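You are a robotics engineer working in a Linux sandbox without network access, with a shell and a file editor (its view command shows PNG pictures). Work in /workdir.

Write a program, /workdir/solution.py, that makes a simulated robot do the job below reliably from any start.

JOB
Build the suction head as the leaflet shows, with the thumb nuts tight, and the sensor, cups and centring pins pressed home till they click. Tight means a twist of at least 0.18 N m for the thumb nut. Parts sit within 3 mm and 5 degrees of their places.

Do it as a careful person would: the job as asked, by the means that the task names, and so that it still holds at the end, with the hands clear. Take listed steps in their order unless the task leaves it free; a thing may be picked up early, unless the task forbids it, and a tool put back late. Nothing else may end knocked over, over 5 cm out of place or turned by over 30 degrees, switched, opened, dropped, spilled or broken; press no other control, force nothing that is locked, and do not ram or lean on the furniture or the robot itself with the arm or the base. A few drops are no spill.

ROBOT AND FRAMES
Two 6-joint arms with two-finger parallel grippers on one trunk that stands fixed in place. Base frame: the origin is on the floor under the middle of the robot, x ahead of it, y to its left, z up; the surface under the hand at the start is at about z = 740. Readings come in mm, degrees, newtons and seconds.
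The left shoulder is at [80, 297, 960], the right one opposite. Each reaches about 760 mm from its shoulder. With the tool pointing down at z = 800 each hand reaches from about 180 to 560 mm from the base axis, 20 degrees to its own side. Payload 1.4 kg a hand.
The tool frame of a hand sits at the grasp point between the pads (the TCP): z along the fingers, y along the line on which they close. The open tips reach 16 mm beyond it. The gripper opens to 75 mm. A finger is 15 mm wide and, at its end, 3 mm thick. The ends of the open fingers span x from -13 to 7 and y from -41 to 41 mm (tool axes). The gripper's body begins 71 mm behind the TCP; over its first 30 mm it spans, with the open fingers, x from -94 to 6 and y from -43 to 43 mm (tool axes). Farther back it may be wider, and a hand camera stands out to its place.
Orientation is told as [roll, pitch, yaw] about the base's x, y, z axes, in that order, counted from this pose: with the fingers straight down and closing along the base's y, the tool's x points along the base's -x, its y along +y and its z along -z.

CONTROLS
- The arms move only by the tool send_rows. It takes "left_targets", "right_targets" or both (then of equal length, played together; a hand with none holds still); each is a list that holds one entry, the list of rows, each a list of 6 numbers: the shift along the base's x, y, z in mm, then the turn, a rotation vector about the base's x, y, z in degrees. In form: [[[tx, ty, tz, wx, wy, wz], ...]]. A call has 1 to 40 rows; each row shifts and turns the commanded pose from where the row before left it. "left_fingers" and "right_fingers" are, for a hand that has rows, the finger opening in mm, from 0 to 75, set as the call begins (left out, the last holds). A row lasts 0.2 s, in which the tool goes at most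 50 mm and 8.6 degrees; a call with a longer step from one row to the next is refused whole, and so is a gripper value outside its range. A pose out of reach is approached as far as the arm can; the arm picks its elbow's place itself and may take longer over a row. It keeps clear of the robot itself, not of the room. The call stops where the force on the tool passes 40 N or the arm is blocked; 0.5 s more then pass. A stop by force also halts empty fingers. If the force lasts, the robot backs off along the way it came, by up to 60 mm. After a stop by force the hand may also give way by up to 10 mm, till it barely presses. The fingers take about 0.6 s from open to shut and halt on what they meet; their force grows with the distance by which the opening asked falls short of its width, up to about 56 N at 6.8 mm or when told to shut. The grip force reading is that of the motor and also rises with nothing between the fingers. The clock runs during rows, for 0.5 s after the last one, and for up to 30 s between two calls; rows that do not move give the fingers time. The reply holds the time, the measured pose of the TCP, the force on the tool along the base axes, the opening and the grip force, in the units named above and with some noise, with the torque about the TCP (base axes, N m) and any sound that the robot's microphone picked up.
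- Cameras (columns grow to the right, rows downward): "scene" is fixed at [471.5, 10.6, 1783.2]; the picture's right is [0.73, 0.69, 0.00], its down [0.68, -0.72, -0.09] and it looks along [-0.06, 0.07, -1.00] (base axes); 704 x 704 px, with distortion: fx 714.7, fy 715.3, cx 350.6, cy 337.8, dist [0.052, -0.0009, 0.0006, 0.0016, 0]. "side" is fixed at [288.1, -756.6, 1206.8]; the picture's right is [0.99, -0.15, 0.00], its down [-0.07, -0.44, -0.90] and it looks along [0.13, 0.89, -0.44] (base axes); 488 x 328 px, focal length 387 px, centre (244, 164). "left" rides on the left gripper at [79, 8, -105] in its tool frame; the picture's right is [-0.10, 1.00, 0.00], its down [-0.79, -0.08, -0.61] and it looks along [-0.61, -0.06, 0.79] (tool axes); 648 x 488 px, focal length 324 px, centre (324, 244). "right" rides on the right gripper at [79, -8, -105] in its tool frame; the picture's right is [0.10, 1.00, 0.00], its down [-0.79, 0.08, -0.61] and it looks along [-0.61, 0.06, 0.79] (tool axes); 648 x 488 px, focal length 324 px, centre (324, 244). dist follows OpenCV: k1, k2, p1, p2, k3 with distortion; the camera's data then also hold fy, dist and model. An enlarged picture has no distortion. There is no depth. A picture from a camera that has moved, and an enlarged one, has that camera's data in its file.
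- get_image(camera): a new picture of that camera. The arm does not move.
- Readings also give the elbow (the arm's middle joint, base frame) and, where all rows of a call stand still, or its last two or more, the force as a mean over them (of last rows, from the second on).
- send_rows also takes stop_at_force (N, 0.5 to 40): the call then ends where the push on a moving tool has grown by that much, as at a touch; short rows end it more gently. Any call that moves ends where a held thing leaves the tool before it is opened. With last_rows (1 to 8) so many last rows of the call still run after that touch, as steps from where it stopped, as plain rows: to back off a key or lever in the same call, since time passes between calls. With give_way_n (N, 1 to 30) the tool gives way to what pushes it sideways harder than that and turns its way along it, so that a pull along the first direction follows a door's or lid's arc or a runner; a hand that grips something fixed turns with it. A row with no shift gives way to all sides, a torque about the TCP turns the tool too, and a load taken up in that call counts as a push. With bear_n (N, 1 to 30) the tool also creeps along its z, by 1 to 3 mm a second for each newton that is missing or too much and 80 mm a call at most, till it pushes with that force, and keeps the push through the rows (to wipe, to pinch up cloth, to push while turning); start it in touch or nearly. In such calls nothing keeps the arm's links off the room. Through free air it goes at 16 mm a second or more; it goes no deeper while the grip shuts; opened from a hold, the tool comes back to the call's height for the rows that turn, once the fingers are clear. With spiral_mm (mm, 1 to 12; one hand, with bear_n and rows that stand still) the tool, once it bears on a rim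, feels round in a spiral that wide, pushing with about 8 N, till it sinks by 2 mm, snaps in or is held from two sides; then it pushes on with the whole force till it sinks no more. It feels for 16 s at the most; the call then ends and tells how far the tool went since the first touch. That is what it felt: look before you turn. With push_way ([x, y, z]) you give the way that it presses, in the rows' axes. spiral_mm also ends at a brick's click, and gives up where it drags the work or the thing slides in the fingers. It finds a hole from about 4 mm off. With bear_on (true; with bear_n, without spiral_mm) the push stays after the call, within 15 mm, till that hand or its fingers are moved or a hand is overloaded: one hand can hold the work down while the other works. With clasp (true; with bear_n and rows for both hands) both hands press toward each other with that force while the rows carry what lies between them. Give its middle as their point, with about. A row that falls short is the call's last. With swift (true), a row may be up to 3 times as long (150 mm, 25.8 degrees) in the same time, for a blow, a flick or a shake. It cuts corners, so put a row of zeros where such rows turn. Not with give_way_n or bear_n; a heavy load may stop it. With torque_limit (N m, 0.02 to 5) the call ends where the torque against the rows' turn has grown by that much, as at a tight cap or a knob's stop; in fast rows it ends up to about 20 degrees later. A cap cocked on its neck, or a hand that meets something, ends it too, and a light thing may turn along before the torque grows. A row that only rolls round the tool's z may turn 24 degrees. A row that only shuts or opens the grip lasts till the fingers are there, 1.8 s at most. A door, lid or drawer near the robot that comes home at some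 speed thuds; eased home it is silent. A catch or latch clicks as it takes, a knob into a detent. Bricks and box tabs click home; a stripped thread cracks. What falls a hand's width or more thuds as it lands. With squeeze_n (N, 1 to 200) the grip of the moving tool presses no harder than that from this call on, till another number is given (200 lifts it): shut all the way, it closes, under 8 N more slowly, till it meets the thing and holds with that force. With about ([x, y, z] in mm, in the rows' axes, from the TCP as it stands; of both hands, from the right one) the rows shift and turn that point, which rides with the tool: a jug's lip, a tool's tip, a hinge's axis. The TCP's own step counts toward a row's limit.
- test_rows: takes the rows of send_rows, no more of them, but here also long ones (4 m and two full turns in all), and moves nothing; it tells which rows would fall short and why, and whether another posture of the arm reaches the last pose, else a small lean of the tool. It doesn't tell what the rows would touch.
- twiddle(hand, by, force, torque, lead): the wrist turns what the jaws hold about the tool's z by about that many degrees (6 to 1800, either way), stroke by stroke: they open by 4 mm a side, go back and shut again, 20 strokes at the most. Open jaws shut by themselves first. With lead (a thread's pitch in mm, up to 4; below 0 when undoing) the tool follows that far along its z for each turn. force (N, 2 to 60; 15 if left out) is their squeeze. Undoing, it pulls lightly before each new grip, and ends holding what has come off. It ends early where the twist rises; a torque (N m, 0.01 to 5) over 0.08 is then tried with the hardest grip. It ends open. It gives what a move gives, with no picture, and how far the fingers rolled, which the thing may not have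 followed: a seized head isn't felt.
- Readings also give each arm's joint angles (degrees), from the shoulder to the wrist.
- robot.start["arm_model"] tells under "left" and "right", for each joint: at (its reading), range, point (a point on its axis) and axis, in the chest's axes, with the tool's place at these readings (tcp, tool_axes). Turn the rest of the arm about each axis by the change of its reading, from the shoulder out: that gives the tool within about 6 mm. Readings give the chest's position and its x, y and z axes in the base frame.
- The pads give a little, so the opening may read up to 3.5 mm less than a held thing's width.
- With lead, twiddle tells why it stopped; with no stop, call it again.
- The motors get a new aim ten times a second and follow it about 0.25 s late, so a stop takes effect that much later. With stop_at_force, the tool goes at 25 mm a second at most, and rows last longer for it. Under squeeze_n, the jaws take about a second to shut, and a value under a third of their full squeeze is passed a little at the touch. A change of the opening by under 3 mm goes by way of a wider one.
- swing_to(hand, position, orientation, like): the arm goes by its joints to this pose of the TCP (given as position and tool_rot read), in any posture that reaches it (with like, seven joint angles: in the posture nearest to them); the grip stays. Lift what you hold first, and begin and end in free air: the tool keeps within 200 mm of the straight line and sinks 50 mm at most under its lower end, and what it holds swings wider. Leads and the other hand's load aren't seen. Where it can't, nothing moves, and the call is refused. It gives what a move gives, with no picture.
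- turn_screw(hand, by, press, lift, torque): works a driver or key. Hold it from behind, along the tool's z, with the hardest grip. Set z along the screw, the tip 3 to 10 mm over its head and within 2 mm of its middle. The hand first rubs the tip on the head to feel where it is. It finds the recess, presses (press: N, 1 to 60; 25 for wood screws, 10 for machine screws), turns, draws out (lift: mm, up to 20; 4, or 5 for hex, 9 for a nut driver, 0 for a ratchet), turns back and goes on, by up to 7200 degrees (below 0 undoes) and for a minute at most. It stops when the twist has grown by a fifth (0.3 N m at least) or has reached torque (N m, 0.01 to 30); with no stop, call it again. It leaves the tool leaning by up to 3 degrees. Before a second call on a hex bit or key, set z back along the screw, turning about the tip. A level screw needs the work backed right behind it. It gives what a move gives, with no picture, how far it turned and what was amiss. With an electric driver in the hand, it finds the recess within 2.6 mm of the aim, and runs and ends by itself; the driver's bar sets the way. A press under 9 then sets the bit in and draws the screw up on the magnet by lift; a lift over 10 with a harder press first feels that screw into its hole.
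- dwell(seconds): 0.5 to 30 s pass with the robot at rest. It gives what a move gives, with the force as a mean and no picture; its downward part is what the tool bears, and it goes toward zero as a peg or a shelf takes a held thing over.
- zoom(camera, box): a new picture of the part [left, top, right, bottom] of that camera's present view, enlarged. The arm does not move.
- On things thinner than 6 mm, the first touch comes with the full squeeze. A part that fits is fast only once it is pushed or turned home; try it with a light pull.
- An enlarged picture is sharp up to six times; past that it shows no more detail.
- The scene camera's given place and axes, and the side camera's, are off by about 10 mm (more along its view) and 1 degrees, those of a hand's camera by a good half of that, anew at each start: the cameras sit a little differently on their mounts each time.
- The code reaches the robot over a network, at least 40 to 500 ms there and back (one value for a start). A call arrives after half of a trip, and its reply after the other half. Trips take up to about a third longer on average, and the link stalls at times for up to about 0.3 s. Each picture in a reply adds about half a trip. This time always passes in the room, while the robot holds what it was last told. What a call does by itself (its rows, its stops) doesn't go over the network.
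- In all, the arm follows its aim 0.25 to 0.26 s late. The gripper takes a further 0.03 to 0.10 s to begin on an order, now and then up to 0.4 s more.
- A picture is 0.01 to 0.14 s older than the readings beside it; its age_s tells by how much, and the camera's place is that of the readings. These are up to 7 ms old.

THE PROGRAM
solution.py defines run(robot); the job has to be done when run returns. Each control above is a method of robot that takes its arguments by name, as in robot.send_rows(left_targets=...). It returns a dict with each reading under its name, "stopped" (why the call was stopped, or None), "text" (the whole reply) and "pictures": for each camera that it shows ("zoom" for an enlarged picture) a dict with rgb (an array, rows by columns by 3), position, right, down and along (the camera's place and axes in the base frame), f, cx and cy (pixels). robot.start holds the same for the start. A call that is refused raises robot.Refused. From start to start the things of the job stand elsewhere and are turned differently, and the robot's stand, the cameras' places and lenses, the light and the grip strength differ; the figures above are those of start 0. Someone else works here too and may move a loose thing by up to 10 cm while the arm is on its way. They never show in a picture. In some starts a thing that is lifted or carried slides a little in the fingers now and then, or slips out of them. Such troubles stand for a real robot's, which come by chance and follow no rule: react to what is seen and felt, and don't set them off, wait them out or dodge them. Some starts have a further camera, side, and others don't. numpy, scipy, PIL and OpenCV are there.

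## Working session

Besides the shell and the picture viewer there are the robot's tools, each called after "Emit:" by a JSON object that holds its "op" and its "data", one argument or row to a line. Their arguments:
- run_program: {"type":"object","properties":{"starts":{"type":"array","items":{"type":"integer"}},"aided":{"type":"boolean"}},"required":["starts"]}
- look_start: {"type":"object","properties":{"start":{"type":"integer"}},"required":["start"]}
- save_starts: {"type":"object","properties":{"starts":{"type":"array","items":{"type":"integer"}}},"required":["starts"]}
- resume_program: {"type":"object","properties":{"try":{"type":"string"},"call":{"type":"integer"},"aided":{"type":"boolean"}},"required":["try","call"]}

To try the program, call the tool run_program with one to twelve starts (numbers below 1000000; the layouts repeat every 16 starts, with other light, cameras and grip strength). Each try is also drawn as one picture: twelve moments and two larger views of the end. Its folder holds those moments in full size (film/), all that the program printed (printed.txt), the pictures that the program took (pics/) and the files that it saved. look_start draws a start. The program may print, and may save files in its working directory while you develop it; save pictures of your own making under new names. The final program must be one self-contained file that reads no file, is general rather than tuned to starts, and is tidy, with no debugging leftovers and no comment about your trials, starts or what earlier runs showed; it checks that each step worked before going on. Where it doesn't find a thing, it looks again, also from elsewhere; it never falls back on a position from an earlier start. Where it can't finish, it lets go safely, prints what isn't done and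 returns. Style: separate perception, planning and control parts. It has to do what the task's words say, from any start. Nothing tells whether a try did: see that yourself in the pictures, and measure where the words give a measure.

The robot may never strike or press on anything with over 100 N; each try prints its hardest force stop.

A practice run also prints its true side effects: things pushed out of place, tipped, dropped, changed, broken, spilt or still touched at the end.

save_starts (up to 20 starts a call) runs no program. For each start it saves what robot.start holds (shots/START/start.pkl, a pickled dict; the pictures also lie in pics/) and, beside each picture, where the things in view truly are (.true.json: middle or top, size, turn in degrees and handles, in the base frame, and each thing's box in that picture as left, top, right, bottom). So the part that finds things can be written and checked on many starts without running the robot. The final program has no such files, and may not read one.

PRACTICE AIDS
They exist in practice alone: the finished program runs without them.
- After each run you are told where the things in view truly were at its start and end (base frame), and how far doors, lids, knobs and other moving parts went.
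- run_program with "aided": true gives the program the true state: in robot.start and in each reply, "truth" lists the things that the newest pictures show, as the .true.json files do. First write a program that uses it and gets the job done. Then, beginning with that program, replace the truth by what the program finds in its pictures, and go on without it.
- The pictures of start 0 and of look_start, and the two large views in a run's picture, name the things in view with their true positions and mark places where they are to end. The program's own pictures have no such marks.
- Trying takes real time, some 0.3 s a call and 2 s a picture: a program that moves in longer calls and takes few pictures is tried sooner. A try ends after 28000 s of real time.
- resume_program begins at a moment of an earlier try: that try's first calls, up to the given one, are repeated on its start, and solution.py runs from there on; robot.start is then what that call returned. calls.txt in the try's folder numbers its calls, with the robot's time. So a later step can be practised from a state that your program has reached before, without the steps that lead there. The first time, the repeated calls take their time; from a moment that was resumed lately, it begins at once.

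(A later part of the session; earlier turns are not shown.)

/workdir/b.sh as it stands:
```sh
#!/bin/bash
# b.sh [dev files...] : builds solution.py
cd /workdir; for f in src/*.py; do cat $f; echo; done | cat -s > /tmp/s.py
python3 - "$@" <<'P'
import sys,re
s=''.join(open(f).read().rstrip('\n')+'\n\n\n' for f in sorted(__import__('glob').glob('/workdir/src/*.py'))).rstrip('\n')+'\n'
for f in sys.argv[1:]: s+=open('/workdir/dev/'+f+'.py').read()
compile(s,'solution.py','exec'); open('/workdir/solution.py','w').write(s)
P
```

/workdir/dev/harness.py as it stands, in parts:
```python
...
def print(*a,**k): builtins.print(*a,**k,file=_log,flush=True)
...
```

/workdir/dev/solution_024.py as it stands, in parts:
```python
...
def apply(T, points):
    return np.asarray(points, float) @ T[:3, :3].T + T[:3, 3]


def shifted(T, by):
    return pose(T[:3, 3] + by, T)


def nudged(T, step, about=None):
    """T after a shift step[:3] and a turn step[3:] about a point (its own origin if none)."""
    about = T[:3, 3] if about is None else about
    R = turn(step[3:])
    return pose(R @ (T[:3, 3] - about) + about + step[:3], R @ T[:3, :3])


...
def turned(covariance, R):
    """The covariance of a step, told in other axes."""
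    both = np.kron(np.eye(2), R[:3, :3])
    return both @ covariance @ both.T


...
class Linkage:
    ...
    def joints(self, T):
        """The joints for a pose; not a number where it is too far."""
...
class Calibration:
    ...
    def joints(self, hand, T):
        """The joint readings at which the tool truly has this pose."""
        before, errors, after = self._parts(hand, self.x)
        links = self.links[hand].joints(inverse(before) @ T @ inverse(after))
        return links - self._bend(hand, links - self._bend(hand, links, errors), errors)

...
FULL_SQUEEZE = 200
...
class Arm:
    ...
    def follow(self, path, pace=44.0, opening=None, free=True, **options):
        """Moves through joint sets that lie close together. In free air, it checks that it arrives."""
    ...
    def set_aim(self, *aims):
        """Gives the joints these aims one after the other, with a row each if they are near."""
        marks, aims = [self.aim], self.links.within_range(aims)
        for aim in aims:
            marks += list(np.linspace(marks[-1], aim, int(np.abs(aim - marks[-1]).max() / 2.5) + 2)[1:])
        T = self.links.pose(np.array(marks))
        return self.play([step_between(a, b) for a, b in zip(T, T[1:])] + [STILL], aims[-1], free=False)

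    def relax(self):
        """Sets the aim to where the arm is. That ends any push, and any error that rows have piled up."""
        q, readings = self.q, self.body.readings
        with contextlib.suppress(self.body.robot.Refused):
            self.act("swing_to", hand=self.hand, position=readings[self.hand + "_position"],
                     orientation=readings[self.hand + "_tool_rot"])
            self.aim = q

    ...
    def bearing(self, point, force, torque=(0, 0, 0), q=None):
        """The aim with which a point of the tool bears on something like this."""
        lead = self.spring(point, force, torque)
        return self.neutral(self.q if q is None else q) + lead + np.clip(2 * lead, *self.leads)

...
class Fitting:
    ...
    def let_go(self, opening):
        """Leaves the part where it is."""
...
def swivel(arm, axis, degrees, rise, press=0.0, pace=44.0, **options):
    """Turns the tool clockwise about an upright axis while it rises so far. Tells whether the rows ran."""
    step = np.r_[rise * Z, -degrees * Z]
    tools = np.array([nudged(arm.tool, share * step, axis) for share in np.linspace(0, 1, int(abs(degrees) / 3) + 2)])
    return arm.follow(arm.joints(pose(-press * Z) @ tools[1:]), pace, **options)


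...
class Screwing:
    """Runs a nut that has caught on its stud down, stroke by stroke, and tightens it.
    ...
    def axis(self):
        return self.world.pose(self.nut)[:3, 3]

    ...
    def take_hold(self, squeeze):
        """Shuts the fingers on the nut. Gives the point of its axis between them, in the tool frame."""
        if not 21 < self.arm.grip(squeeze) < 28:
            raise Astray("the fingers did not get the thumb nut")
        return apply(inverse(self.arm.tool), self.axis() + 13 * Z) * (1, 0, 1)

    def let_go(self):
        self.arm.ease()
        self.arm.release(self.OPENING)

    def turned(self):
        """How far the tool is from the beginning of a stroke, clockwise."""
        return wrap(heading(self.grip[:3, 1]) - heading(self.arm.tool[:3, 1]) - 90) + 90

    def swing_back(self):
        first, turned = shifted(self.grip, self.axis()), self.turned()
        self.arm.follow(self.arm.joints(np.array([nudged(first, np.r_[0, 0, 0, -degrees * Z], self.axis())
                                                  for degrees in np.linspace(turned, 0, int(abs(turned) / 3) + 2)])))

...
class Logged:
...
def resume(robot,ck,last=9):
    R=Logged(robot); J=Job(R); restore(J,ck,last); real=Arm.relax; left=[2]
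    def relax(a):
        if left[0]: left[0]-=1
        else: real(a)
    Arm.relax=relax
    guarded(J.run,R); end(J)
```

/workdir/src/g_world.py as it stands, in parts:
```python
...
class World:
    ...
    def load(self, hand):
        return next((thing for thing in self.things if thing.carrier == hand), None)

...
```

```bash
cd /workdir; cat > dev/t_tight3.py <<'E'
import sys,re,glob,numpy as np
rows=[]
for f in sorted(sum([glob.glob('/workdir/runs/%s_start*/log.txt'%r) for r in sys.argv[1:]],[])):
    ev=None
    for l in open(f).read().split('\n'):
        if l.startswith('SCREW'): lean=int(l.split()[-1]); ev=[]
        if ev is None: continue
        m=re.match(r' stroke (\S+) (\w+) \[(.*?)\] (\S+)',l)
        if m:
            lag=np.array(m[3].split(),float); ev.append('%s%s(%d,%d)'%('s' if m[2]=='True' else 'STOP',m[1],lag[4],lag[5]))
        m=re.match(r' tighten (\S+) \[(.*?)\] \[(.*?)\]',l)
        if m: ev.append('t%.1f'%float(m[1]))
        m=re.match(r'  pic (\d+) done',l)
        if m: n=m[1]
        if l.startswith('SEAT thumb nut') and 'True' in l:
            k=[i for i,e in enumerate(ev) if e[0]!='t'][-2:][0]; rows.append((lean,f.split('/')[-2][-3:],n,' '.join(ev[k:]))); ev=None
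for r in sorted(rows): print(*r)
E
python3 dev/t_tight3.py 023 024
```

```text
0 113 609 STOP210(-1,0) t3.1 t3.5 t3.7 t3.5 t2.4 t1.6 STOP22(0,0) t1.8 t1.2
0 114 587 s209(-3,13) STOP112(-1,1) t4.8 t3.4 t1.9 t1.5
0 114 812 s209(2,-9) s210(16,-8) t4.4 t2.5 t2.0 t1.9 t1.5
0 115 559 s210(2,-7) s209(8,-16) t2.2 t1.5 t1.3
0 115 813 s210(-6,8) t3.6 t3.3 t3.1 t3.0 t3.1 t3.1 STOP193(-1,0) t2.3 t1.5 t1.5
0 116 432 s210(7,-5) s210(27,-9) t3.7 t2.2 t1.9 t1.9
0 116 536 s210(4,-7) STOP144(0,0) t3.7 t2.3 t1.9 t1.6
0 117 602 s209(-9,13) STOP92(-1,-1) t2.1 t1.5 t1.2
0 120 768 s210(3,-7) s209(20,-18) t4.4 t3.0 t1.9 t1.2
0 121 576 s210(5,-3) STOP107(-1,0) t1.9 t1.7
0 123 579 s209(-1,-9) s209(10,-17) t2.8 t3.3 t3.5 t2.2 t1.6 t1.5
0 124 597 s210(2,-5) s209(20,-11) t2.0 t1.6 t1.4
0 124 814 s209(-2,-9) s210(22,-12) t2.0 t1.6 t1.4
0 126 459 s209(-2,-9) STOP183(0,0) t2.0 t1.5 t1.1
0 127 420 s209(-5,6) s210(-13,9) t2.0 t1.5 t1.2
0 127 649 s210(1,-7) t3.3 t3.1 t3.4 t3.4 t3.3 t3.2 STOP116(-1,1) t3.1 t3.1 t3.5 t2.8 t1.9 t1.6
0 127 751 s210(-5,3) s209(-22,15) t2.1 t1.6 t1.3
0 130 452 s210(0,2) STOP200(-1,-1) t1.9 t1.3
0 130 824 s210(5,-4) STOP180(0,1) t1.7 t1.2
0 132 480 s209(6,-8) t3.6 t3.5 t3.3 t3.5 t3.7 t3.5 STOP209(3,-1) t3.7 t2.8 t2.7 t2.1 t1.8 t1.6
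0 132 731 s210(6,-5) s209(11,-14) t2.3 t2.0 t1.6 t1.4
0 133 601 s209(-2,-11) s210(-11,-5) t1.8 t1.3
0 133 810 s210(-5,3) STOP192(-2,2) t2.3 t1.6 t1.3
0 134 761 s209(-3,9) s209(-20,14) t2.2 t1.4 t1.1
0 134 865 s210(1,-6) STOP204(0,0) t3.6 t2.2 t1.8 t1.5
0 136 462 STOP173(0,0) t2.3 t2.6 t2.4 t2.4 t3.0 t3.1 STOP176(0,0) t2.1 t1.4 t1.3
0 136 733 STOP162(0,2) t3.5 t3.8 t3.0 t2.6 t2.1 t1.7 STOP20(0,-1) t1.6 t1.2
0 138 661 s209(-4,8) STOP144(0,-1) t4.2 t2.5 t1.6 t1.4
0 138 764 s210(4,-6) STOP211(0,0) t2.1 t1.4 t1.2
0 139 828 s210(3,-4) s209(7,-20) t2.2 t1.6 t1.5
0 140 587 s210(1,-6) s211(29,-3) t2.0 t1.6 t1.4
0 140 821 s210(4,-5) s211(38,-2) t1.8 t1.7
0 142 820 s210(14,-9) STOP6(0,1) t2.6 t1.9 t1.5
0 143 571 s210(-3,-7) s210(30,-7) t2.6 t1.7 t1.5
0 143 675 s210(-3,2) s209(-20,12) t1.6 t1.0
0 143 790 s209(0,9) t3.4 t2.9 t3.2 t3.3 t3.4 t3.2 s211(-35,3) t2.3 t1.6 t1.4
10 113 714 s210(5,-2) STOP156(0,0) t2.7 t1.9 t1.5
10 113 824 s210(8,-10) t2.9 t2.3 t2.4 t2.3 t2.5 t2.2 s210(7,-8) t1.6 t0.9
10 114 706 s209(-4,17) t3.1 t3.7 t4.0 t2.6 t2.3 t2.2 s209(-10,15) t2.2 t1.5 t1.3
10 115 455 s210(-5,8) t2.3 t1.9 t2.1 t2.1 t2.2 t2.3 s209(-8,18) t1.2 t0.9
10 116 658 s210(7,-6) STOP124(0,0) t2.3 t2.1 t1.6 t1.5
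10 117 712 s209(1,-9) STOP112(0,-1) t2.4 t2.0 t1.6
10 117 823 s209(0,-5) t3.2 t2.2 t2.4 t2.5 t2.3 t2.4 s209(4,-9) t1.9 t1.4
10 119 1213 s210(-4,4) t2.8 t2.3 t2.2 t2.3 t2.5 t2.6 s209(-4,17) t1.3 t0.9
10 119 891 STOP80(1,1) t1.7 t1.7
10 120 444 s210(4,-8) STOP189(0,0) t4.7 t2.7 t1.9 t1.7
10 120 549 s210(-4,6) STOP158(0,0) t2.4 t1.8 t1.7
10 120 665 s210(1,7) STOP146(0,-1) t3.0 t3.1 t2.1 t1.3 t0.6
10 121 678 s210(7,-6) STOP140(0,1) t2.6 t2.2 t1.9 t1.6
10 121 780 s210(8,-6) STOP208(1,0) t2.4 t1.8 t1.7
10 123 473 s200(-5,7) STOP36(0,-2) t2.3 t1.8 t1.6
10 124 493 s209(-7,10) STOP111(3,2) t2.0 t1.6
10 124 711 s209(5,6) t3.0 t2.5 t2.0 t2.2 t2.2 t2.1 s210(-11,7) t2.0 t1.1 t0.8
10 126 717 s209(-8,11) t4.1 t3.5 t4.0 t4.0 t3.9 t3.9 STOP139(0,-1) t2.3 t1.7 t1.6
10 126 822 s209(1,-9) STOP132(-1,0) t2.4 t1.9 t1.6
10 127 534 s210(7,-2) t2.7 t2.4 t2.5 t2.4 t2.3 t2.3 s209(10,-19) t1.7 t1.0
10 128 461 s209(-6,10) STOP153(-1,0) t2.2 t1.6 t1.4
10 128 565 s210(1,8) s209(-8,8) t1.8 t0.9
10 128 676 s209(5,-9) t3.0 t2.6 t2.3 t2.4 t2.4 t2.4 s209(9,-8) t2.0 t1.4
10 128 824 s209(5,-9) STOP15(0,1) t3.5 t2.2 t2.0 t1.8
10 132 582 s210(2,-6) s209(4,-15) t2.3 t1.9 t1.9
10 132 833 s209(4,-9) s209(7,-17) t2.8 t2.2 t2.0 t1.8
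10 133 703 s210(4,-6) s209(24,-15) t2.4 t2.1 t1.9 t1.7
10 135 844 s210(2,-9) s209(7,-16) t2.9 t2.2 t1.9 t1.8
10 135 947 s209(0,10) STOP174(0,0) t1.6 t1.1
10 136 586 STOP156(0,-1) t2.1 t2.6 t2.8 t3.8 t3.8 t2.0 STOP25(-1,0) t1.8 t1.5
10 136 837 s210(6,-7) STOP172(0,0) t2.2 t1.8 t1.4
10 138 872 s209(11,-14) STOP33(0,1) t2.1 t1.7 t1.6
10 139 726 s199(-4,12) s200(-3,9) t2.9 t2.3 t1.8 t1.5
10 140 483 s209(-3,8) t4.0 t4.0 t4.1 t4.0 t3.8 t4.0 s210(-8,4) t2.9 t2.3 t1.9 t1.6
10 140 718 s209(4,7) s210(-15,9) t1.7 t1.0
10 142 433 s210(-5,7) s209(-11,17) t2.8 t2.1 t2.0 t1.8 t1.6
10 142 709 s209(2,-10) STOP122(0,0) t2.4 t1.9 t1.6
10 143 469 s210(7,-2) s209(7,-18) t1.1 t0.7
30 113 464 s140(3,2) s139(4,9) t2.3 t1.7 t1.4
30 114 477 s139(-4,-13) STOP33(1,1) t1.4 t0.8
30 115 687 s150(0,-4) STOP28(0,0) t1.4 t0.7
30 116 776 s160(-5,-7) STOP110(1,0) t1.2 t0.6
30 117 489 s139(6,12) STOP29(-1,-1) t1.2 t0.7
30 119 1082 s89(-7,-11) STOP56(1,1) t2.1 t1.4 t1.3
30 130 596 s140(-3,-7) STOP77(1,0) t1.2 t0.9
30 130 721 s150(8,5) STOP69(-2,-1) t0.8 t0.4
30 133 499 s140(8,5) STOP100(-1,0) t3.0 t1.6 t0.9
30 134 495 s119(-4,-13) STOP117(1,0) t1.3 t1.3
30 134 647 s109(7,10) s109(3,15) t2.2 t1.6 t1.3
30 135 478 s150(8,2) STOP68(0,-1) t1.4 t0.6
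30 139 1009 s109(-5,-11) STOP3(1,0) t0.9 t0.9
40 121 472 s110(4,5) STOP90(-2,-1) t0.5 t0.2
40 123 1049 s69(-7,-11) STOP9(0,1) t1.0 t0.5
40 123 828 s90(9,6) STOP85(0,0) t1.2 t0.5
40 126 600 s120(-6,-10) STOP31(0,1) t0.6 t0.4
40 135 739 s80(-8,-5) s79(-12,-15) t0.8 t0.8
40 138 552 s130(5,4) STOP94(-2,0) t1.2 t0.5
40 139 599 s90(7,8) STOP22(-1,-1) t1.8 t1.2
40 142 577 s120(-7,-8) STOP26(0,1) t0.5 t0.3
```

```bash
cd /workdir; f=$(ls shots/3/pics/*scene*.true.json); python3 -c "
import json;d=json.load(open('$f'));print(type(d));print([x for x in (d if isinstance(d,list) else d['things']) if 'nut' in x['name']][:1])"; grep -n "SCREW\|^CK" runs/024_start139/log.txt | grep -B1 SCREW; grep -n "STOP\|torque grew" runs/024_start139/log.txt | cut -c1-90; ls dev/*.py | tr '\n' ' '; cat src/g_world.py | head -60
```

```text
<class 'dict'>
[{'name': 'thumb nut', 'centre': [294.0, 84.0, 748.0], 'size': [26.0, 26.0, 17.0], 'yaw': 1.0, 'tilt': 0, 'foot_top_z': [740.0, 757.0], 'box': [226, 385, 243, 402]}]
556:CK 445
557:SCREW right 1.05 90 40
--
723:CK 644
724:SCREW right 0.25 200 10
--
830:CK 752
831:SCREW left 0.2 210 0
--
950:CK 869
951:SCREW left 0.98 110 30
653:  #584 send_rows t=1446.7 stopped in row 5 (right hand): the torque grew by the amount
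1039:  #994 send_rows t=2559.7 stopped in row 3 (left hand): the torque grew by the amount
dev/base.py dev/bundle.py dev/common.py dev/e1.py dev/e10.py dev/e2.py dev/e3.py dev/e4.py dev/e5.py dev/e6.py dev/e7.py dev/e8.py dev/e9.py dev/ed.py dev/f1.py dev/f2.py dev/f3.py dev/f4.py dev/f5.py dev/harness.py dev/lag.py dev/lag2.py dev/m_arm.py dev/m_body.py dev/m_col.py dev/m_finger.py dev/m_frame.py dev/m_frame2.py dev/m_parts.py dev/m_parts2.py dev/m_tint.py dev/m_tray.py dev/m_tray2.py dev/names.py dev/off.py dev/solution_023.py dev/solution_024.py dev/sv.py dev/t2.py dev/t_arm.py dev/t_aud.py dev/t_bias.py dev/t_col.py dev/t_cup.py dev/t_cup2.py dev/t_det.py dev/t_dry.py dev/t_f1.py dev/t_find.py dev/t_fr.py dev/t_gamma.py dev/t_go.py dev/t_grips.py dev/t_hem.py dev/t_hem2.py dev/t_k.py dev/t_lay.py dev/t_ly2.py dev/t_lying.py dev/t_mount.py dev/t_off.py dev/t_off2.py dev/t_off3.py dev/t_pl.py dev/t_pl2.py dev/t_pl3.py dev/t_pl4.py dev/t_q.py dev/t_rel.py dev/t_s23.py dev/t_s30.py dev/t_sv.py dev/t_sv2.py dev/t_tight.py dev/t_tight2.py dev/t_tight3.py dev/t_tq.py dev/t_tray.py dev/t_tri.py # ======================================================================================
# What is known of the workplace
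# ======================================================================================

class Thing:
    """A thing with its pose on the table, on the frame or in a hand.

    doubt is the covariance of a step about its middle, in the axes of what carries it.
    """

    def __init__(self, kind, local, doubt, carrier="table"):
        self.kind, self.local, self.doubt, self.carrier = kind, local, doubt, carrier


def resting(kind, R, camera, ray, floor):
    """The pose in which a thing, so turned, lies on the floor with its middle on a camera's ray."""
    way, corners = camera[:3, :3] @ ray, (kind.shape.corners - kind.shape.middle) @ R.T
    height = TABLE + kind.shape.middle[2]
    for _ in range(0 if kind.deck else 2):
        middle = camera[:3, 3] + way * (height - camera[2, 3]) / way[2]
        height = (floor(corners + middle) - corners[:, 2]).max()
    return pose(camera[:3, 3] + way * (height - camera[2, 3]) / way[2] - R @ kind.shape.middle, R)


def settled(R):
    """A rotation, set upright, level or upside down if it nearly is."""
    axis = R[:3, 2]
    nearest = max((Z, -Z, unit(axis * (1, 1, 0))), key=lambda way: way @ axis)
    return (turn_between(axis, nearest) if angle(axis, nearest) < 12 else np.eye(3)) @ R[:3, :3]


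def disc(radius):
    return cv2.getStructuringElement(cv2.MORPH_ELLIPSE, (2 * int(radius) + 1,) * 2)


class Terrain:
    """A map of how high everything stands, in cells of 2 mm."""

    CELL, CORNER, SIZE = 2.0, np.array([-140.0, -760.0]), np.array([540, 760])
    MARGINS = (0, 2, 6, 12, 20)

    def __init__(self, world, but=()):
        self.heights = world.ground.copy()
        shapes = [(thing.kind.shape, world.pose(thing)) for thing in world.things
                  if thing.carrier not in HANDS and thing not in but]
        points = np.vstack([apply(T, shape.skin(2.0)) for shape, T in shapes])
        np.maximum.at(self.heights.ravel(), self.cells(points), np.float32(points[:, 2]))
        grown, self.grown = self.heights, []
        for more in np.diff((0, *self.MARGINS)):
            grown = cv2.dilate(grown, disc(more / self.CELL))
            self.grown.append(grown.ravel())

    @classmethod
    def places(cls):
        cells = np.indices(cls.SIZE).transpose(1, 2, 0) * cls.CELL + cls.CORNER
        return np.dstack([cells, np.full(cls.SIZE, TABLE)])

    @classmethod
    def cells(cls, points):
        rows, columns = (((points[..., k] - np.float32(cls.CORNER[k])) / cls.CELL + 0.5)
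```

```bash
cd /workdir
cat > dev/e11.py <<'E'


def _truth(s,tag):
    r=s.arm.body.robot.get_image(camera=s.arm.hand); T=r['truth']; T=T['things'] if isinstance(T,dict) else T; p=s.axis()
    n=min((t for t in T if t['name']=='thumb nut'),key=lambda t:np.hypot(t['centre'][0]-p[0],t['centre'][1]-p[1]),default=None); f=[t['yaw'] for t in T if 'frame' in t['name']]
    R=s.arm.body.readings
    print('X %-10s nut'%tag,n and (n['yaw'],n['centre'][2]),'frame',f,'tool %.1f'%s.turned(),'M',R[s.arm.hand+'_ft_torque'],'F',R[s.arm.hand+'_wrist_force'],'lag',((s.arm.aim-s.arm.q)*10).round(),s.arm.sounds)
def _sw(s,deg,squeeze,tag,pace=44.,**o):
    c=s.take_hold(squeeze); _truth(s,'held')
    ran=swivel(s.arm,apply(s.arm.tool,c),deg,0,0,pace,free=False,**o); _truth(s,tag+('' if ran else ' STOP')); s.let_go()
def _steps(s,n):
    c=s.take_hold(FULL_SQUEEZE); _truth(s,'held')
    for _ in range(n): s.arm.set_aim(s.arm.bearing(c,0*Z,-s.TWIST*Z)); _truth(s,'step')
    s.let_go()
_tighten=Screwing.tighten
def tighten(s):
    _truth(s,'before')
    if not _tighten(s): _truth(s,'not borne'); return False
    _truth(s,'OLD'); s.arm.relax()
    _sw(s,20,FULL_SQUEEZE,'lim.3',5.5,torque_limit=0.3); s.arm.relax()
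    _sw(s,35-s.turned(),FULL_SQUEEZE,'nothing') if 0 else None
    for what in ('light','steps','lim'):
        s.arm.follow(s.arm.joints(np.array([nudged(shifted(s.grip,s.axis()),np.r_[0,0,0,-d*Z],s.axis()) for d in np.linspace(s.turned(),45,16)]))); s.arm.relax()
        _sw(s,-35,FULL_SQUEEZE,'undo',16); s.arm.relax()
        if what=='light': _sw(s,70,15,'light15')
        if what=='steps': _steps(s,4); s.arm.relax(); _sw(s,50,FULL_SQUEEZE,'lim.3 2d',11,torque_limit=0.3)
        if what=='lim': _sw(s,50,FULL_SQUEEZE,'lim.3',7.5,torque_limit=0.3)
        s.arm.relax()
    s.swing_back(); s.arm.relax()
    _sw(s,15,FULL_SQUEEZE,'lim.45',5.5,torque_limit=0.45); s.arm.relax()
    _sw(s,10,FULL_SQUEEZE,'hard',5.5); s.arm.relax()
    _sw(s,8,FULL_SQUEEZE,'hard',5.5); s.arm.relax()
    return True
Screwing.tighten=tighten
def run(robot): resume(robot,'/workdir/runs/024_start139/ck0445.pkl',3)
E
./b.sh harness e11; ls runs/024_start139/ck0445.pkl; sed -n '444,447p' runs/024_start139/calls.txt | cut -c1-150; grep -n "def call" -A14 src/*.py | head -40
```

```text
runs/024_start139/ck0445.pkl
444 1088.8 s get_image
445 1089.4 s zoom
446 1095.5 s send_rows
447 1096.6 s swing_to
src/g_world.py:78:    def call(self, control, **arguments):
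src/g_world.py-79-        reply = getattr(self.robot, control)(**arguments)
src/g_world.py-80-        self.readings.update((key, value) for key, value in reply.items() if key != "pictures")
src/g_world.py-81-        return reply
src/g_world.py-82-
src/g_world.py-83-    def joints(self, hand):
src/g_world.py-84-        """The joint angles, from the tool's pose, which is read more finely than they are."""
src/g_world.py-85-        R = Rotation.from_euler("xyz", self.readings[hand + "_tool_rot"], degrees=True).as_matrix()
src/g_world.py-86-        fine = Linkage(hand).joints(pose(self.readings[hand + "_position"], R @ TOOL_DOWN))
src/g_world.py-87-        coarse = np.delete(np.array(self.readings[hand + "_joint angles"], float), 2)
src/g_world.py-88-        return fine if np.abs(fine - coarse).max() < 1.5 else coarse
src/g_world.py-89-
src/g_world.py-90-    def opening(self, hand):
src/g_world.py-91-        return float(self.readings[hand + "_opening"])
src/g_world.py-92-
```

Emit:
{"op": "resume_program", "data": {
  "try": "024_start139",
  "call": 445,
  "aided": true
}}

```text
start 139: the program ran to its end; ended at 3488 s after 1078 calls; force stops 0; side effects: none; picture: runs/025_start139/film.png
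truly, at the start (base frame, mm): suction head frame middle [522.0, 46.0, 785.0], turned -90.0 degrees; vacuum block middle [416.0, -311.0, 766.0], turned 173.0 degrees; spacer sleeve middle [596.0, 365.0, 748.0], turned -14.0 degrees; spacer sleeve middle [343.0, 322.0, 762.0], turned 143.0 degrees; spacer sleeve middle [457.0, 335.0, 774.0], turned -4.0 degrees; spacer sleeve middle [647.0, 366.0, 762.0], turned 129.0 degrees; cup rail middle [372.0, 29.0, 756.0], turned -92.0 degrees; cup rail middle [659.0, 26.0, 756.0], turned -103.0 degrees; tray sensor middle [595.0, -260.0, 793.0], turned 90.0 degrees; thumb nut middle [498.0, 178.0, 755.0], turned -161.0 degrees; thumb nut middle [319.0, 273.0, 748.0], turned 118.0 degrees; thumb nut middle [448.0, 177.0, 755.0], turned -85.0 degrees; thumb nut middle [670.0, 290.0, 748.0], turned -129.0 degrees; suction cup middle [467.0, -186.0, 766.0], turned -136.0 degrees; suction cup middle [557.0, -281.0, 766.0], turned 17.0 degrees; suction cup middle [675.0, -118.0, 754.0], turned -97.0 degrees
truly, at the end (base frame, mm): suction head frame middle [523.0, 50.0, 785.0], turned -96.0 degrees; vacuum block middle [526.0, 78.0, 774.0], turned -96.0 degrees; spacer sleeve middle [567.0, -56.0, 776.0], turned -98.0 degrees; spacer sleeve middle [478.0, 156.0, 776.0], turned 94.0 degrees; spacer sleeve middle [588.0, 143.0, 776.0], turned -8.0 degrees; spacer sleeve middle [457.0, -44.0, 776.0], turned 137.0 degrees; cup rail middle [577.0, 44.0, 815.0], turned -96.0 degrees; cup rail middle [468.0, 57.0, 815.0], turned 84.0 degrees; tray sensor middle [518.0, 12.0, 795.0], turned 109.0 degrees; thumb nut middle [567.0, -55.0, 823.0], turned -163.0 degrees; thumb nut middle [588.0, 144.0, 823.0], turned -177.0 degrees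; thumb nut middle [457.0, -44.0, 823.0], turned 5.0 degrees; thumb nut middle [479.0, 155.0, 823.0], turned -61.0 degrees; suction cup middle [467.0, -186.0, 766.0], turned -136.0 degrees; suction cup middle [557.0, -281.0, 766.0], turned 17.0 degrees; suction cup middle [675.0, -118.0, 754.0], turned -97.0 degrees
cpu 228 calls 1523
END 12 of 20, t 3481.7 troubles 0
```

```bash
cd /workdir; grep -E "^X|^SCREW| tighten|^ stroke.*False" runs/025_start139/log.txt | cut -c1-175 | sed 's/, /,/g; s/  */ /g'
```

```text
SCREW right 1.05 90 40
 stroke 13 False [-0. 0. -0. 1. -1. -0.] 0.6 1443.9
X before nut (-140.0,823.0) frame [-87.0] tool 0.0 M [0.01,0.0,-0.01] F [0.2,-0.1,0.8] lag [-0. 0. -0. -0. -0. -0.] 
 tighten 2.09 [-6. 1. -2. 4. 18. 15.] [0.08,-0.45,0.12] 
 tighten 1.8 [-8. -0. -0. 2. 18. 17.] [-0.02,-0.4,0.06] 
 tighten 1.26 [-8. -0. -0. 2. 20. 23.] [-0.05,-0.48,0.16] 
X OLD nut (-139.0,823.0) frame [-87.0] tool 4.7 M [0.0,0.01,0.01] F [0.3,0.2,0.3] lag [-1. -1. 3. -2. 2. 2.] 
X held nut (-139.0,823.0) frame [-87.0] tool 4.7 M [-0.02,-0.24,-0.06] F [-4.2,-0.1,0.5] lag [-1. 0. -1. 1. -0. -1.] 
X lim.3 STOP nut (-142.0,823.0) frame [-87.0] tool 8.5 M [-0.03,-0.16,-0.07] F [-1.2,-0.3,1.0] lag [ 0. -0. 0. -0. 0. 0.] 
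X held nut (-141.0,823.0) frame [-87.0] tool 44.8 M [0.11,-0.07,0.07] F [-3.0,-2.0,1.0] lag [-1. -0. -0. 0. 2. -1.] 
X undo nut (-107.0,823.0) frame [-87.0] tool 10.3 M [0.06,-0.1,-0.09] F [-4.8,-1.0,0.5] lag [ -2. 10. -11. 13. -8. -9.] 
X held nut (-106.0,823.0) frame [-87.0] tool 10.3 M [0.01,0.04,0.0] F [1.0,-0.3,0.0] lag [-0. -0. 0. 0. -0. -0.] 
X light15 nut (-139.0,823.0) frame [-87.0] tool 79.7 M [0.12,-0.05,0.15] F [-5.2,-4.7,-0.2] lag [ 1. 8. -5. 5. 7. 8.] 
X held nut (-139.0,823.0) frame [-87.0] tool 44.9 M [-0.05,-0.15,-0.02] F [-0.3,0.6,0.3] lag [-1. -1. 1. -0. -1. 0.] 
X undo nut (-100.0,823.0) frame [-87.0] tool 10.3 M [0.05,-0.25,-0.11] F [-6.9,-1.8,-0.6] lag [ -2. 10. -11. 11. -7. -7.] 
X held nut (-100.0,823.0) frame [-87.0] tool 10.1 M [0.06,-0.06,-0.01] F [-0.4,-0.6,0.4] lag [-0. -0. 0. -0. -0. -0.] 
X step nut (-101.0,823.0) frame [-87.0] tool 12.2 M [-0.08,-0.55,0.12] F [1.2,0.9,0.7] lag [-7. 1. -2. 3. 18. 17.] 
X step nut (-102.0,824.0) frame [-87.0] tool 13.7 M [-0.14,-0.56,0.12] F [2.2,2.6,1.1] lag [-8. 1. -1. 3. 21. 21.] 
X step nut (-103.0,824.0) frame [-87.0] tool 14.8 M [-0.17,-0.61,0.15] F [0.0,1.6,1.1] lag [-8. -0. 0. 2. 24. 26.] 
X step nut (-104.0,824.0) frame [-87.0] tool 15.9 M [-0.23,-0.61,0.19] F [-0.5,1.7,0.3] lag [-9. -0. 0. 2. 22. 25.] 
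X held nut (-104.0,823.0) frame [-87.0] tool 15.0 M [-0.06,-0.17,-0.07] F [-1.2,-0.7,-0.2] lag [-0. -0. 0. 0. -1. 2.] 
X lim.3 2d STOP nut (-140.0,823.0) frame [-87.0] tool 52.1 M [-0.14,0.05,0.04] F [3.6,3.0,0.5] lag [-0. 1. -1. 1. -0. -0.] 
X held nut (-140.0,823.0) frame [-87.0] tool 45.1 M [-0.09,-0.04,-0.04] F [-1.3,-1.1,0.0] lag [-0. -1. -0. -0. -2. 0.] 
X undo nut (-105.0,823.0) frame [-87.0] tool 10.2 M [-0.09,0.17,-0.1] F [-4.1,-0.9,0.5] lag [-2. 7. -6. 7. -5. -5.] 
X held nut (-97.0,824.0) frame [-87.0] tool 10.2 M [0.02,0.15,0.0] F [0.7,0.6,-0.4] lag [-1. 0. -0. 0. -0. -1.] 
X lim.3 STOP nut (-144.0,823.0) frame [-87.0] tool 57.2 M [0.06,0.02,0.01] F [0.7,0.5,0.3] lag [ 0. 0. -0. -0. -0. -0.] 
X held nut (-144.0,823.0) frame [-87.0] tool 0.1 M [0.03,0.0,-0.04] F [-0.3,0.9,-0.1] lag [-0. 1. 1. -0. -1. 0.] 
X lim.45 nut (-145.0,823.0) frame [-87.0] tool 13.1 M [0.09,-0.13,0.34] F [3.6,-0.2,1.2] lag [ 3. -8. 3. -7. 17. 22.] 
X held nut (-146.0,823.0) frame [-87.0] tool 13.2 M [0.01,-0.03,-0.01] F [-0.2,0.0,0.0] lag [ 1. 0. 0. -1. 1. 1.] 
X hard nut (-152.0,823.0) frame [-87.0] tool 20.6 M [0.12,-0.06,0.52] F [1.3,-0.7,0.0] lag [ 4. -8. 2. -1. 19. 28.] 
X held nut (-152.0,823.0) frame [-87.0] tool 20.7 M [0.02,0.03,0.07] F [0.1,-0.4,-0.3] lag [ 0. 0. -0. -0. 0. 0.] 
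X hard nut (-156.0,823.0) frame [-88.0] tool 25.4 M [0.16,-0.06,0.74] F [-0.5,-2.4,1.0] lag [ 5. -10. 8. -12. 24. 34.] 
SCREW right 0.25 200 10
 stroke 150 False [ 0. 1. -1. 1. -1. -0.] 0.36 2088.1
X before nut (24.0,823.0) frame [-88.0] tool 0.3 M [-0.03,0.01,0.01] F [-0.2,0.7,1.1] lag [ 0. 1. -1. 1. 0. 0.] 
 tighten 1.9 [-5. 1. -1. 3. -2. 29.] [0.13,-0.42,0.4] 
 tighten 1.5 [-8. -0. 1. 2. -3. 30.] [0.09,-0.43,0.46] 
X OLD nut (21.0,823.0) frame [-88.0] tool 3.5 M [0.02,-0.01,-0.03] F [-1.3,-1.5,-0.3] lag [-1. -1. 1. -0. -0. 1.] 
X held nut (21.0,823.0) frame [-88.0] tool 3.6 M [0.03,-0.05,0.03] F [1.4,1.4,-0.2] lag [-1. 1. -2. 2. -1. -1.] 
X lim.3 STOP nut (21.0,823.0) frame [-88.0] tool 3.2 M [0.03,0.01,0.08] F [-0.2,0.1,0.0] lag [-0. -1. 2. -1. -0. 1.] 
X held nut (21.0,823.0) frame [-89.0] tool 44.5 M [-0.1,-0.3,0.04] F [-1.7,-0.2,0.2] lag [-0. 0. -1. 3. -1. 2.] 
X undo nut (53.0,823.0) frame [-89.0] tool 9.5 M [0.17,-0.41,-0.03] F [-4.0,-3.3,-1.0] lag [ 1. 5. -2. 1. -4. -6.] 
X held nut (53.0,823.0) frame [-89.0] tool 9.6 M [0.09,-0.14,-0.02] F [0.0,0.1,-0.2] lag [ 0. 0. -0. 0. 0. 0.] 
X light15 nut (31.0,823.0) frame [-89.0] tool 78.4 M [-0.03,0.01,0.19] F [3.0,1.5,-1.0] lag [-3. -8. 4. -2. 4. 15.] 
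X held nut (31.0,823.0) frame [-88.0] tool 45.1 M [0.0,-0.05,0.07] F [-1.6,-2.0,0.1] lag [-0. 1. -1. -3. -1. -1.] 
X undo nut (65.0,823.0) frame [-88.0] tool 10.5 M [0.19,-0.3,-0.05] F [-4.0,-3.1,1.4] lag [ 1. 8. -6. 7. -5. -9.] 
X held nut (65.0,823.0) frame [-89.0] tool 10.6 M [0.16,-0.35,0.05] F [-0.1,-0.3,0.1] lag [ 0. 1. -1. 3. -0. 0.] 
X step nut (61.0,823.0) frame [-89.0] tool 14.2 M [0.02,-0.43,0.06] F [-2.6,0.3,-0.8] lag [-6. -1. 1. 4. 0. 11.] 
X step nut (57.0,823.0) frame [-89.0] tool 18.0 M [-0.01,-0.47,0.1] F [-6.4,-1.8,-0.9] lag [-7. -1. 1. 5. 1. 7.] 
X step nut (54.0,824.0) frame [-89.0] tool 21.5 M [-0.05,-0.55,0.08] F [-3.5,-0.2,0.6] lag [-7. 1. -2. 7. 2. 11.] 
X step nut (50.0,823.0) frame [-89.0] tool 25.1 M [0.05,-0.41,0.08] F [2.0,2.8,0.5] lag [-7. 0. -1. 8. 2. 9.] 
X held nut (50.0,823.0) frame [-89.0] tool 24.8 M [0.05,-0.05,0.04] F [-0.2,-0.4,0.2] lag [-0. 0. -0. 0. 0. 1.] 
X lim.3 2d STOP nut (26.0,823.0) frame [-89.0] tool 49.1 M [-0.01,0.05,0.07] F [1.1,0.4,0.3] lag [-1. -1. 1. -1. -1. -1.] 
X held nut (26.0,823.0) frame [-89.0] tool 45.2 M [0.05,-0.01,0.04] F [0.8,-0.1,-0.2] lag [ 0. 1. -1. 1. -1. -1.] 
X undo nut (52.0,823.0) frame [-89.0] tool 10.5 M [0.13,-0.22,-0.06] F [-1.2,-1.3,1.3] lag [ 2. 4. 0. 1. -7. -7.] 
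X held nut (52.0,823.0) frame [-89.0] tool 10.7 M [0.03,0.01,0.05] F [0.0,1.0,-0.5] lag [ 1. -0. 0. -0. 0. 1.] 
X lim.3 STOP nut (27.0,823.0) frame [-89.0] tool 36.4 M [-0.06,0.12,0.02] F [1.3,0.7,0.4] lag [-0. -0. 1. -0. -0. -0.] 
X held nut (27.0,823.0) frame [-89.0] tool 0.1 M [0.01,0.03,0.05] F [0.4,0.1,-0.2] lag [ 1. 0. -1. -2. -0. 0.] 
X lim.45 STOP nut (18.0,823.0) frame [-89.0] tool 8.7 M [0.19,-0.38,0.03] F [-1.6,-0.6,0.0] lag [-0. 0. -0. -0. 0. 1.] 
X held nut (18.0,823.0) frame [-89.0] tool 8.5 M [0.07,0.01,0.09] F [0.2,0.2,0.2] lag [-0. 0. -0. -0. 0. 1.] 
X hard nut (13.0,823.0) frame [-89.0] tool 14.8 M [0.1,0.07,0.62] F [1.6,-0.8,-0.3] lag [-3. -1. -2. -6. 3. 40.] 
X held nut (13.0,823.0) frame [-89.0] tool 14.9 M [0.02,0.07,0.06] F [-3.2,0.0,0.5] lag [-0. 0. -0. 0. -0. -0.] 
X hard nut (10.0,823.0) frame [-90.0] tool 19.0 M [0.15,-0.05,0.73] F [-0.7,-0.5,1.0] lag [-4. 1. -3. -5. 4. 40.] 
SCREW left 0.2 210 0
X before nut (-45.0,823.0) frame [-91.0] tool -0.0 M [0.0,-0.02,0.0] F [0.8,-0.6,0.2] lag [ 0. -0. -0. 0. -1. -0.] 
 tighten 2.4 [ 5. -0. 0. 3. -1. -25.] [-0.04,0.32,0.28] 
 tighten 1.7 [ 7. -1. 2. 0. -2. -30.] [-0.04,0.46,0.42] 
 tighten 1.4 [ 7. -0. 1. 1. -2. -33.] [-0.07,0.52,0.4] 
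X OLD nut (-49.0,823.0) frame [-91.0] tool 5.4 M [-0.02,0.01,-0.03] F [0.4,0.2,-0.8] lag [ 1. 1. -1. 1. -0. -0.] 
X held nut (-49.0,823.0) frame [-91.0] tool 5.3 M [0.03,0.13,-0.03] F [0.7,-0.4,0.1] lag [ 1. 0. -0. 0. 0. -0.] 
X lim.3 STOP nut (-49.0,823.0) frame [-91.0] tool 5.7 M [-0.02,-0.1,-0.02] F [-0.7,-1.1,0.5] lag [-0. -0. 0. -0. -0. 1.] 
X held nut (-49.0,823.0) frame [-91.0] tool 44.8 M [-0.13,-0.19,0.05] F [-0.8,0.4,-0.7] lag [ 1. 0. -0. 1. 1. -1.] 
X undo nut (-16.0,823.0) frame [-91.0] tool 10.4 M [-0.14,-0.38,-0.04] F [2.4,-0.3,-0.8] lag [-2. -8. 5. -2. -3. 10.] 
X held nut (-16.0,823.0) frame [-91.0] tool 10.6 M [-0.04,0.03,0.04] F [-0.3,0.4,-0.8] lag [0. 0. 0. 0. 0. 0.] 
X light15 nut (-46.0,823.0) frame [-91.0] tool 78.8 M [0.03,0.02,0.3] F [0.8,0.3,-0.3] lag [ 5. 8. -7. 3. 1. -19.] 
X held nut (-46.0,823.0) frame [-91.0] tool 45.3 M [-0.1,-0.17,0.02] F [-1.5,-0.7,-0.4] lag [-0. -1. 0. -4. -2. -0.] 
X undo nut (-11.0,823.0) frame [-91.0] tool 10.8 M [-0.05,-0.52,-0.09] F [2.4,-1.3,0.0] lag [-3. -9. 6. -2. -1. 10.] 
X held nut (-11.0,823.0) frame [-91.0] tool 11.0 M [-0.03,-0.09,0.05] F [0.3,0.0,0.4] lag [-1. -0. 0. 0. 0. -1.] 
X step nut (-15.0,823.0) frame [-91.0] tool 14.5 M [0.03,0.33,0.06] F [1.0,1.6,0.3] lag [ 5. 0. -0. 4. -1. -14.] 
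X step nut (-18.0,823.0) frame [-91.0] tool 17.9 M [0.12,0.67,0.07] F [1.9,0.8,0.4] lag [ 7. -0. 1. 5. -0. -14.] 
X step nut (-21.0,823.0) frame [-91.0] tool 21.4 M [0.23,0.68,0.07] F [2.6,0.2,0.8] lag [ 7. -0. 0. 5. -2. -13.] 
X step nut (-25.0,823.0) frame [-90.0] tool 24.6 M [0.13,0.64,0.09] F [0.1,0.8,1.1] lag [ 7. -1. 1. 2. -3. -16.] 
X held nut (-25.0,823.0) frame [-90.0] tool 24.2 M [0.02,0.05,-0.01] F [-0.2,-0.3,-1.4] lag [ 1. -0. 0. -0. 0. -0.] 
X lim.3 2d STOP nut (-48.0,823.0) frame [-90.0] tool 47.7 M [0.05,0.04,0.01] F [-1.3,-0.5,-0.4] lag [ 0. -1. 1. -1. -1. 0.] 
X held nut (-48.0,823.0) frame [-90.0] tool 44.9 M [0.15,0.07,0.0] F [-0.7,-0.2,0.4] lag [-0. -0. 1. -4. -2. 1.] 
X undo nut (-13.0,823.0) frame [-90.0] tool 10.1 M [0.11,0.15,-0.02] F [2.3,-1.6,-0.5] lag [-0. -6. 1. 0. 2. 7.] 
X held nut (-13.0,823.0) frame [-90.0] tool 10.3 M [0.04,0.0,0.0] F [-0.2,-0.7,-0.2] lag [-1. -0. 0. 0. -0. 0.] 
X lim.3 STOP nut (-46.0,823.0) frame [-90.0] tool 42.8 M [-0.05,-0.01,0.0] F [-0.4,0.3,1.0] lag [ 1. -0. 0. -0. -0. 1.] 
X held nut (-46.0,823.0) frame [-91.0] tool 0.1 M [0.03,-0.04,0.0] F [-0.2,0.1,-0.5] lag [ 0. -1. 1. -3. -0. 0.] 
X lim.45 STOP nut (-56.0,823.0) frame [-92.0] tool 11.4 M [-0.07,-0.21,0.06] F [0.3,0.4,0.5] lag [0. 0. 0. 0. 0. 0.] 
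X held nut (-56.0,823.0) frame [-92.0] tool 11.4 M [-0.03,-0.1,0.03] F [-0.1,0.5,0.5] lag [0. 0. 0. 0. 0. 0.] 
X hard nut (-58.0,823.0) frame [-94.0] tool 18.9 M [0.09,-0.2,0.39] F [-5.3,1.0,-0.4] lag [ 2. 6. -2. -0. -5. -28.] 
X held nut (-58.0,823.0) frame [-94.0] tool 19.0 M [-0.08,-0.18,0.01] F [0.2,-0.4,0.3] lag [ 0. -0. 0. -0. -0. 0.] 
X hard nut (-60.0,823.0) frame [-95.0] tool 24.9 M [-0.07,-0.44,0.4] F [-6.5,1.5,0.0] lag [ 3. 8. -6. 2. -3. -24.] 
SCREW left 1.58 70 40
 stroke 2 False [ 0. 1. -1. 1. 0. -0.] 0.31 3310.9
X before nut (-160.0,823.0) frame [-95.0] tool -0.2 M [0.01,-0.06,-0.01] F [4.4,-2.8,-0.5] lag [ 1. 1. -0. 0. 0. 1.] 
 tighten 0.88 [ 7. 1. -1. 1. -14. -28.] [-0.41,-0.16,0.25] 
 tighten 0.54 [ 8. -0. -0. 1. -16. -31.] [-0.45,-0.29,0.31] 
X OLD nut (-161.0,823.0) frame [-96.0] tool 1.0 M [0.0,0.0,-0.03] F [0.3,0.6,1.1] lag [ 1. 0. 0. -0. -1. -1.] 
X held nut (-161.0,823.0) frame [-96.0] tool 0.9 M [-0.3,-0.09,-0.09] F [0.1,1.0,-0.3] lag [ 1. -0. -0. 0. -0. -0.] 
X lim.3 STOP nut (-162.0,823.0) frame [-96.0] tool 1.4 M [0.34,0.07,0.05] F [0.3,0.1,-0.9] lag [-1. 0. -0. 0. -1. 0.] 
X held nut (-162.0,823.0) frame [-96.0] tool 45.0 M [-0.1,0.05,-0.01] F [0.1,0.2,0.2] lag [ 0. -1. 0. -1. -1. 1.] 
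X undo nut (-128.0,823.0) frame [-96.0] tool 10.0 M [0.0,-0.22,-0.07] F [-6.8,3.1,-0.7] lag [ 2. 8. -3. -1. 6. 4.] 
X held nut (-128.0,823.0) frame [-96.0] tool 10.0 M [-0.06,-0.04,-0.05] F [-0.6,0.1,-0.6] lag [ 1. 1. -1. 1. 0. 1.] 
X light15 nut (-158.0,823.0) frame [-96.0] tool 79.7 M [-0.02,-0.02,0.08] F [-4.5,0.3,0.1] lag [ -3. 8. -12. 17. -3. -7.] 
X held nut (-158.0,823.0) frame [-96.0] tool 44.9 M [-0.05,-0.01,0.06] F [-0.6,0.7,-0.8] lag [ 1. 0. 0. -0. 1. -1.] 
X undo nut (-127.0,823.0) frame [-96.0] tool 10.1 M [0.06,0.2,-0.07] F [-2.5,2.7,0.2] lag [ 1. 10. -7. 2. 4. 7.] 
X held nut (-127.0,823.0) frame [-96.0] tool 10.1 M [-0.05,0.0,-0.01] F [-0.3,0.2,0.6] lag [ 1. -0. 0. 0. 0. 1.] 
X step nut (-129.0,823.0) frame [-96.0] tool 12.2 M [-0.41,-0.29,0.09] F [-1.0,1.6,0.3] lag [ 7. -1. 2. -0. -14. -15.] 
X step nut (-130.0,823.0) frame [-96.0] tool 13.5 M [-0.5,-0.25,0.15] F [-1.6,2.0,0.4] lag [ 8. 0. -1. 1. -18. -23.] 
X step nut (-132.0,823.0) frame [-96.0] tool 14.8 M [-0.48,-0.34,0.09] F [-0.9,2.3,0.4] lag [ 8. 0. 0. 1. -16. -22.] 
X step nut (-133.0,823.0) frame [-96.0] tool 16.1 M [-0.52,-0.38,0.13] F [-3.6,4.7,-1.1] lag [ 9. -1. 3. -2. -16. -24.] 
X held nut (-133.0,823.0) frame [-96.0] tool 15.7 M [-0.24,-0.12,-0.05] F [0.1,0.2,-1.5] lag [ 1. -1. 3. -3. -0. -1.] 
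X lim.3 2d STOP nut (-160.0,823.0) frame [-96.0] tool 42.8 M [-0.12,0.08,-0.01] F [0.6,1.1,-0.5] lag [-0. -0. 0. -0. -0. -0.] 
X held nut (-160.0,823.0) frame [-96.0] tool 44.9 M [0.1,-0.11,0.07] F [-0.9,-0.8,0.2] lag [-0. 0. -0. -0. -2. -0.] 
X undo nut (-126.0,823.0) frame [-96.0] tool 10.3 M [-0.01,-0.16,-0.02] F [-6.4,3.6,0.0] lag [ 2. 8. -4. 0. 7. 7.] 
X held nut (-126.0,823.0) frame [-96.0] tool 10.2 M [0.05,0.01,0.03] F [0.5,0.2,0.7] lag [ 0. -0. -0. 0. 0. 0.] 
X lim.3 STOP nut (-160.0,823.0) frame [-96.0] tool 43.9 M [0.02,0.07,0.01] F [1.0,0.3,0.0] lag [-0. 0. -0. 0. 0. 1.] 
X held nut (-160.0,823.0) frame [-96.0] tool -0.1 M [-0.2,-0.14,0.04] F [-1.0,0.7,1.4] lag [ 1. 1. -2. 3. 2. -0.] 
X lim.45 STOP nut (-164.0,823.0) frame [-96.0] tool 3.6 M [0.19,0.1,0.09] F [0.5,0.5,0.5] lag [ 0. 1. -1. 1. 0. 1.] 
X held nut (-164.0,823.0) frame [-96.0] tool 3.6 M [-0.25,-0.11,-0.02] F [-1.4,0.7,0.7] lag [ 0. 1. -2. 2. 1. 1.] 
X hard nut (-172.0,823.0) frame [-96.0] tool 11.4 M [0.05,-0.07,0.48] F [4.5,-4.0,0.3] lag [ -4. -10. 6. -7. -16. -26.] 
X held nut (-172.0,823.0) frame [-96.0] tool 11.6 M [-0.09,-0.01,0.08] F [0.0,0.0,1.3] lag [-0. -1. 1. -0. -0. -0.] 
X hard nut (-177.0,823.0) frame [-96.0] tool 17.3 M [0.02,0.15,0.53] F [4.2,-2.9,0.9] lag [ -5. -12. 10. -10. -17. -27.] 
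```

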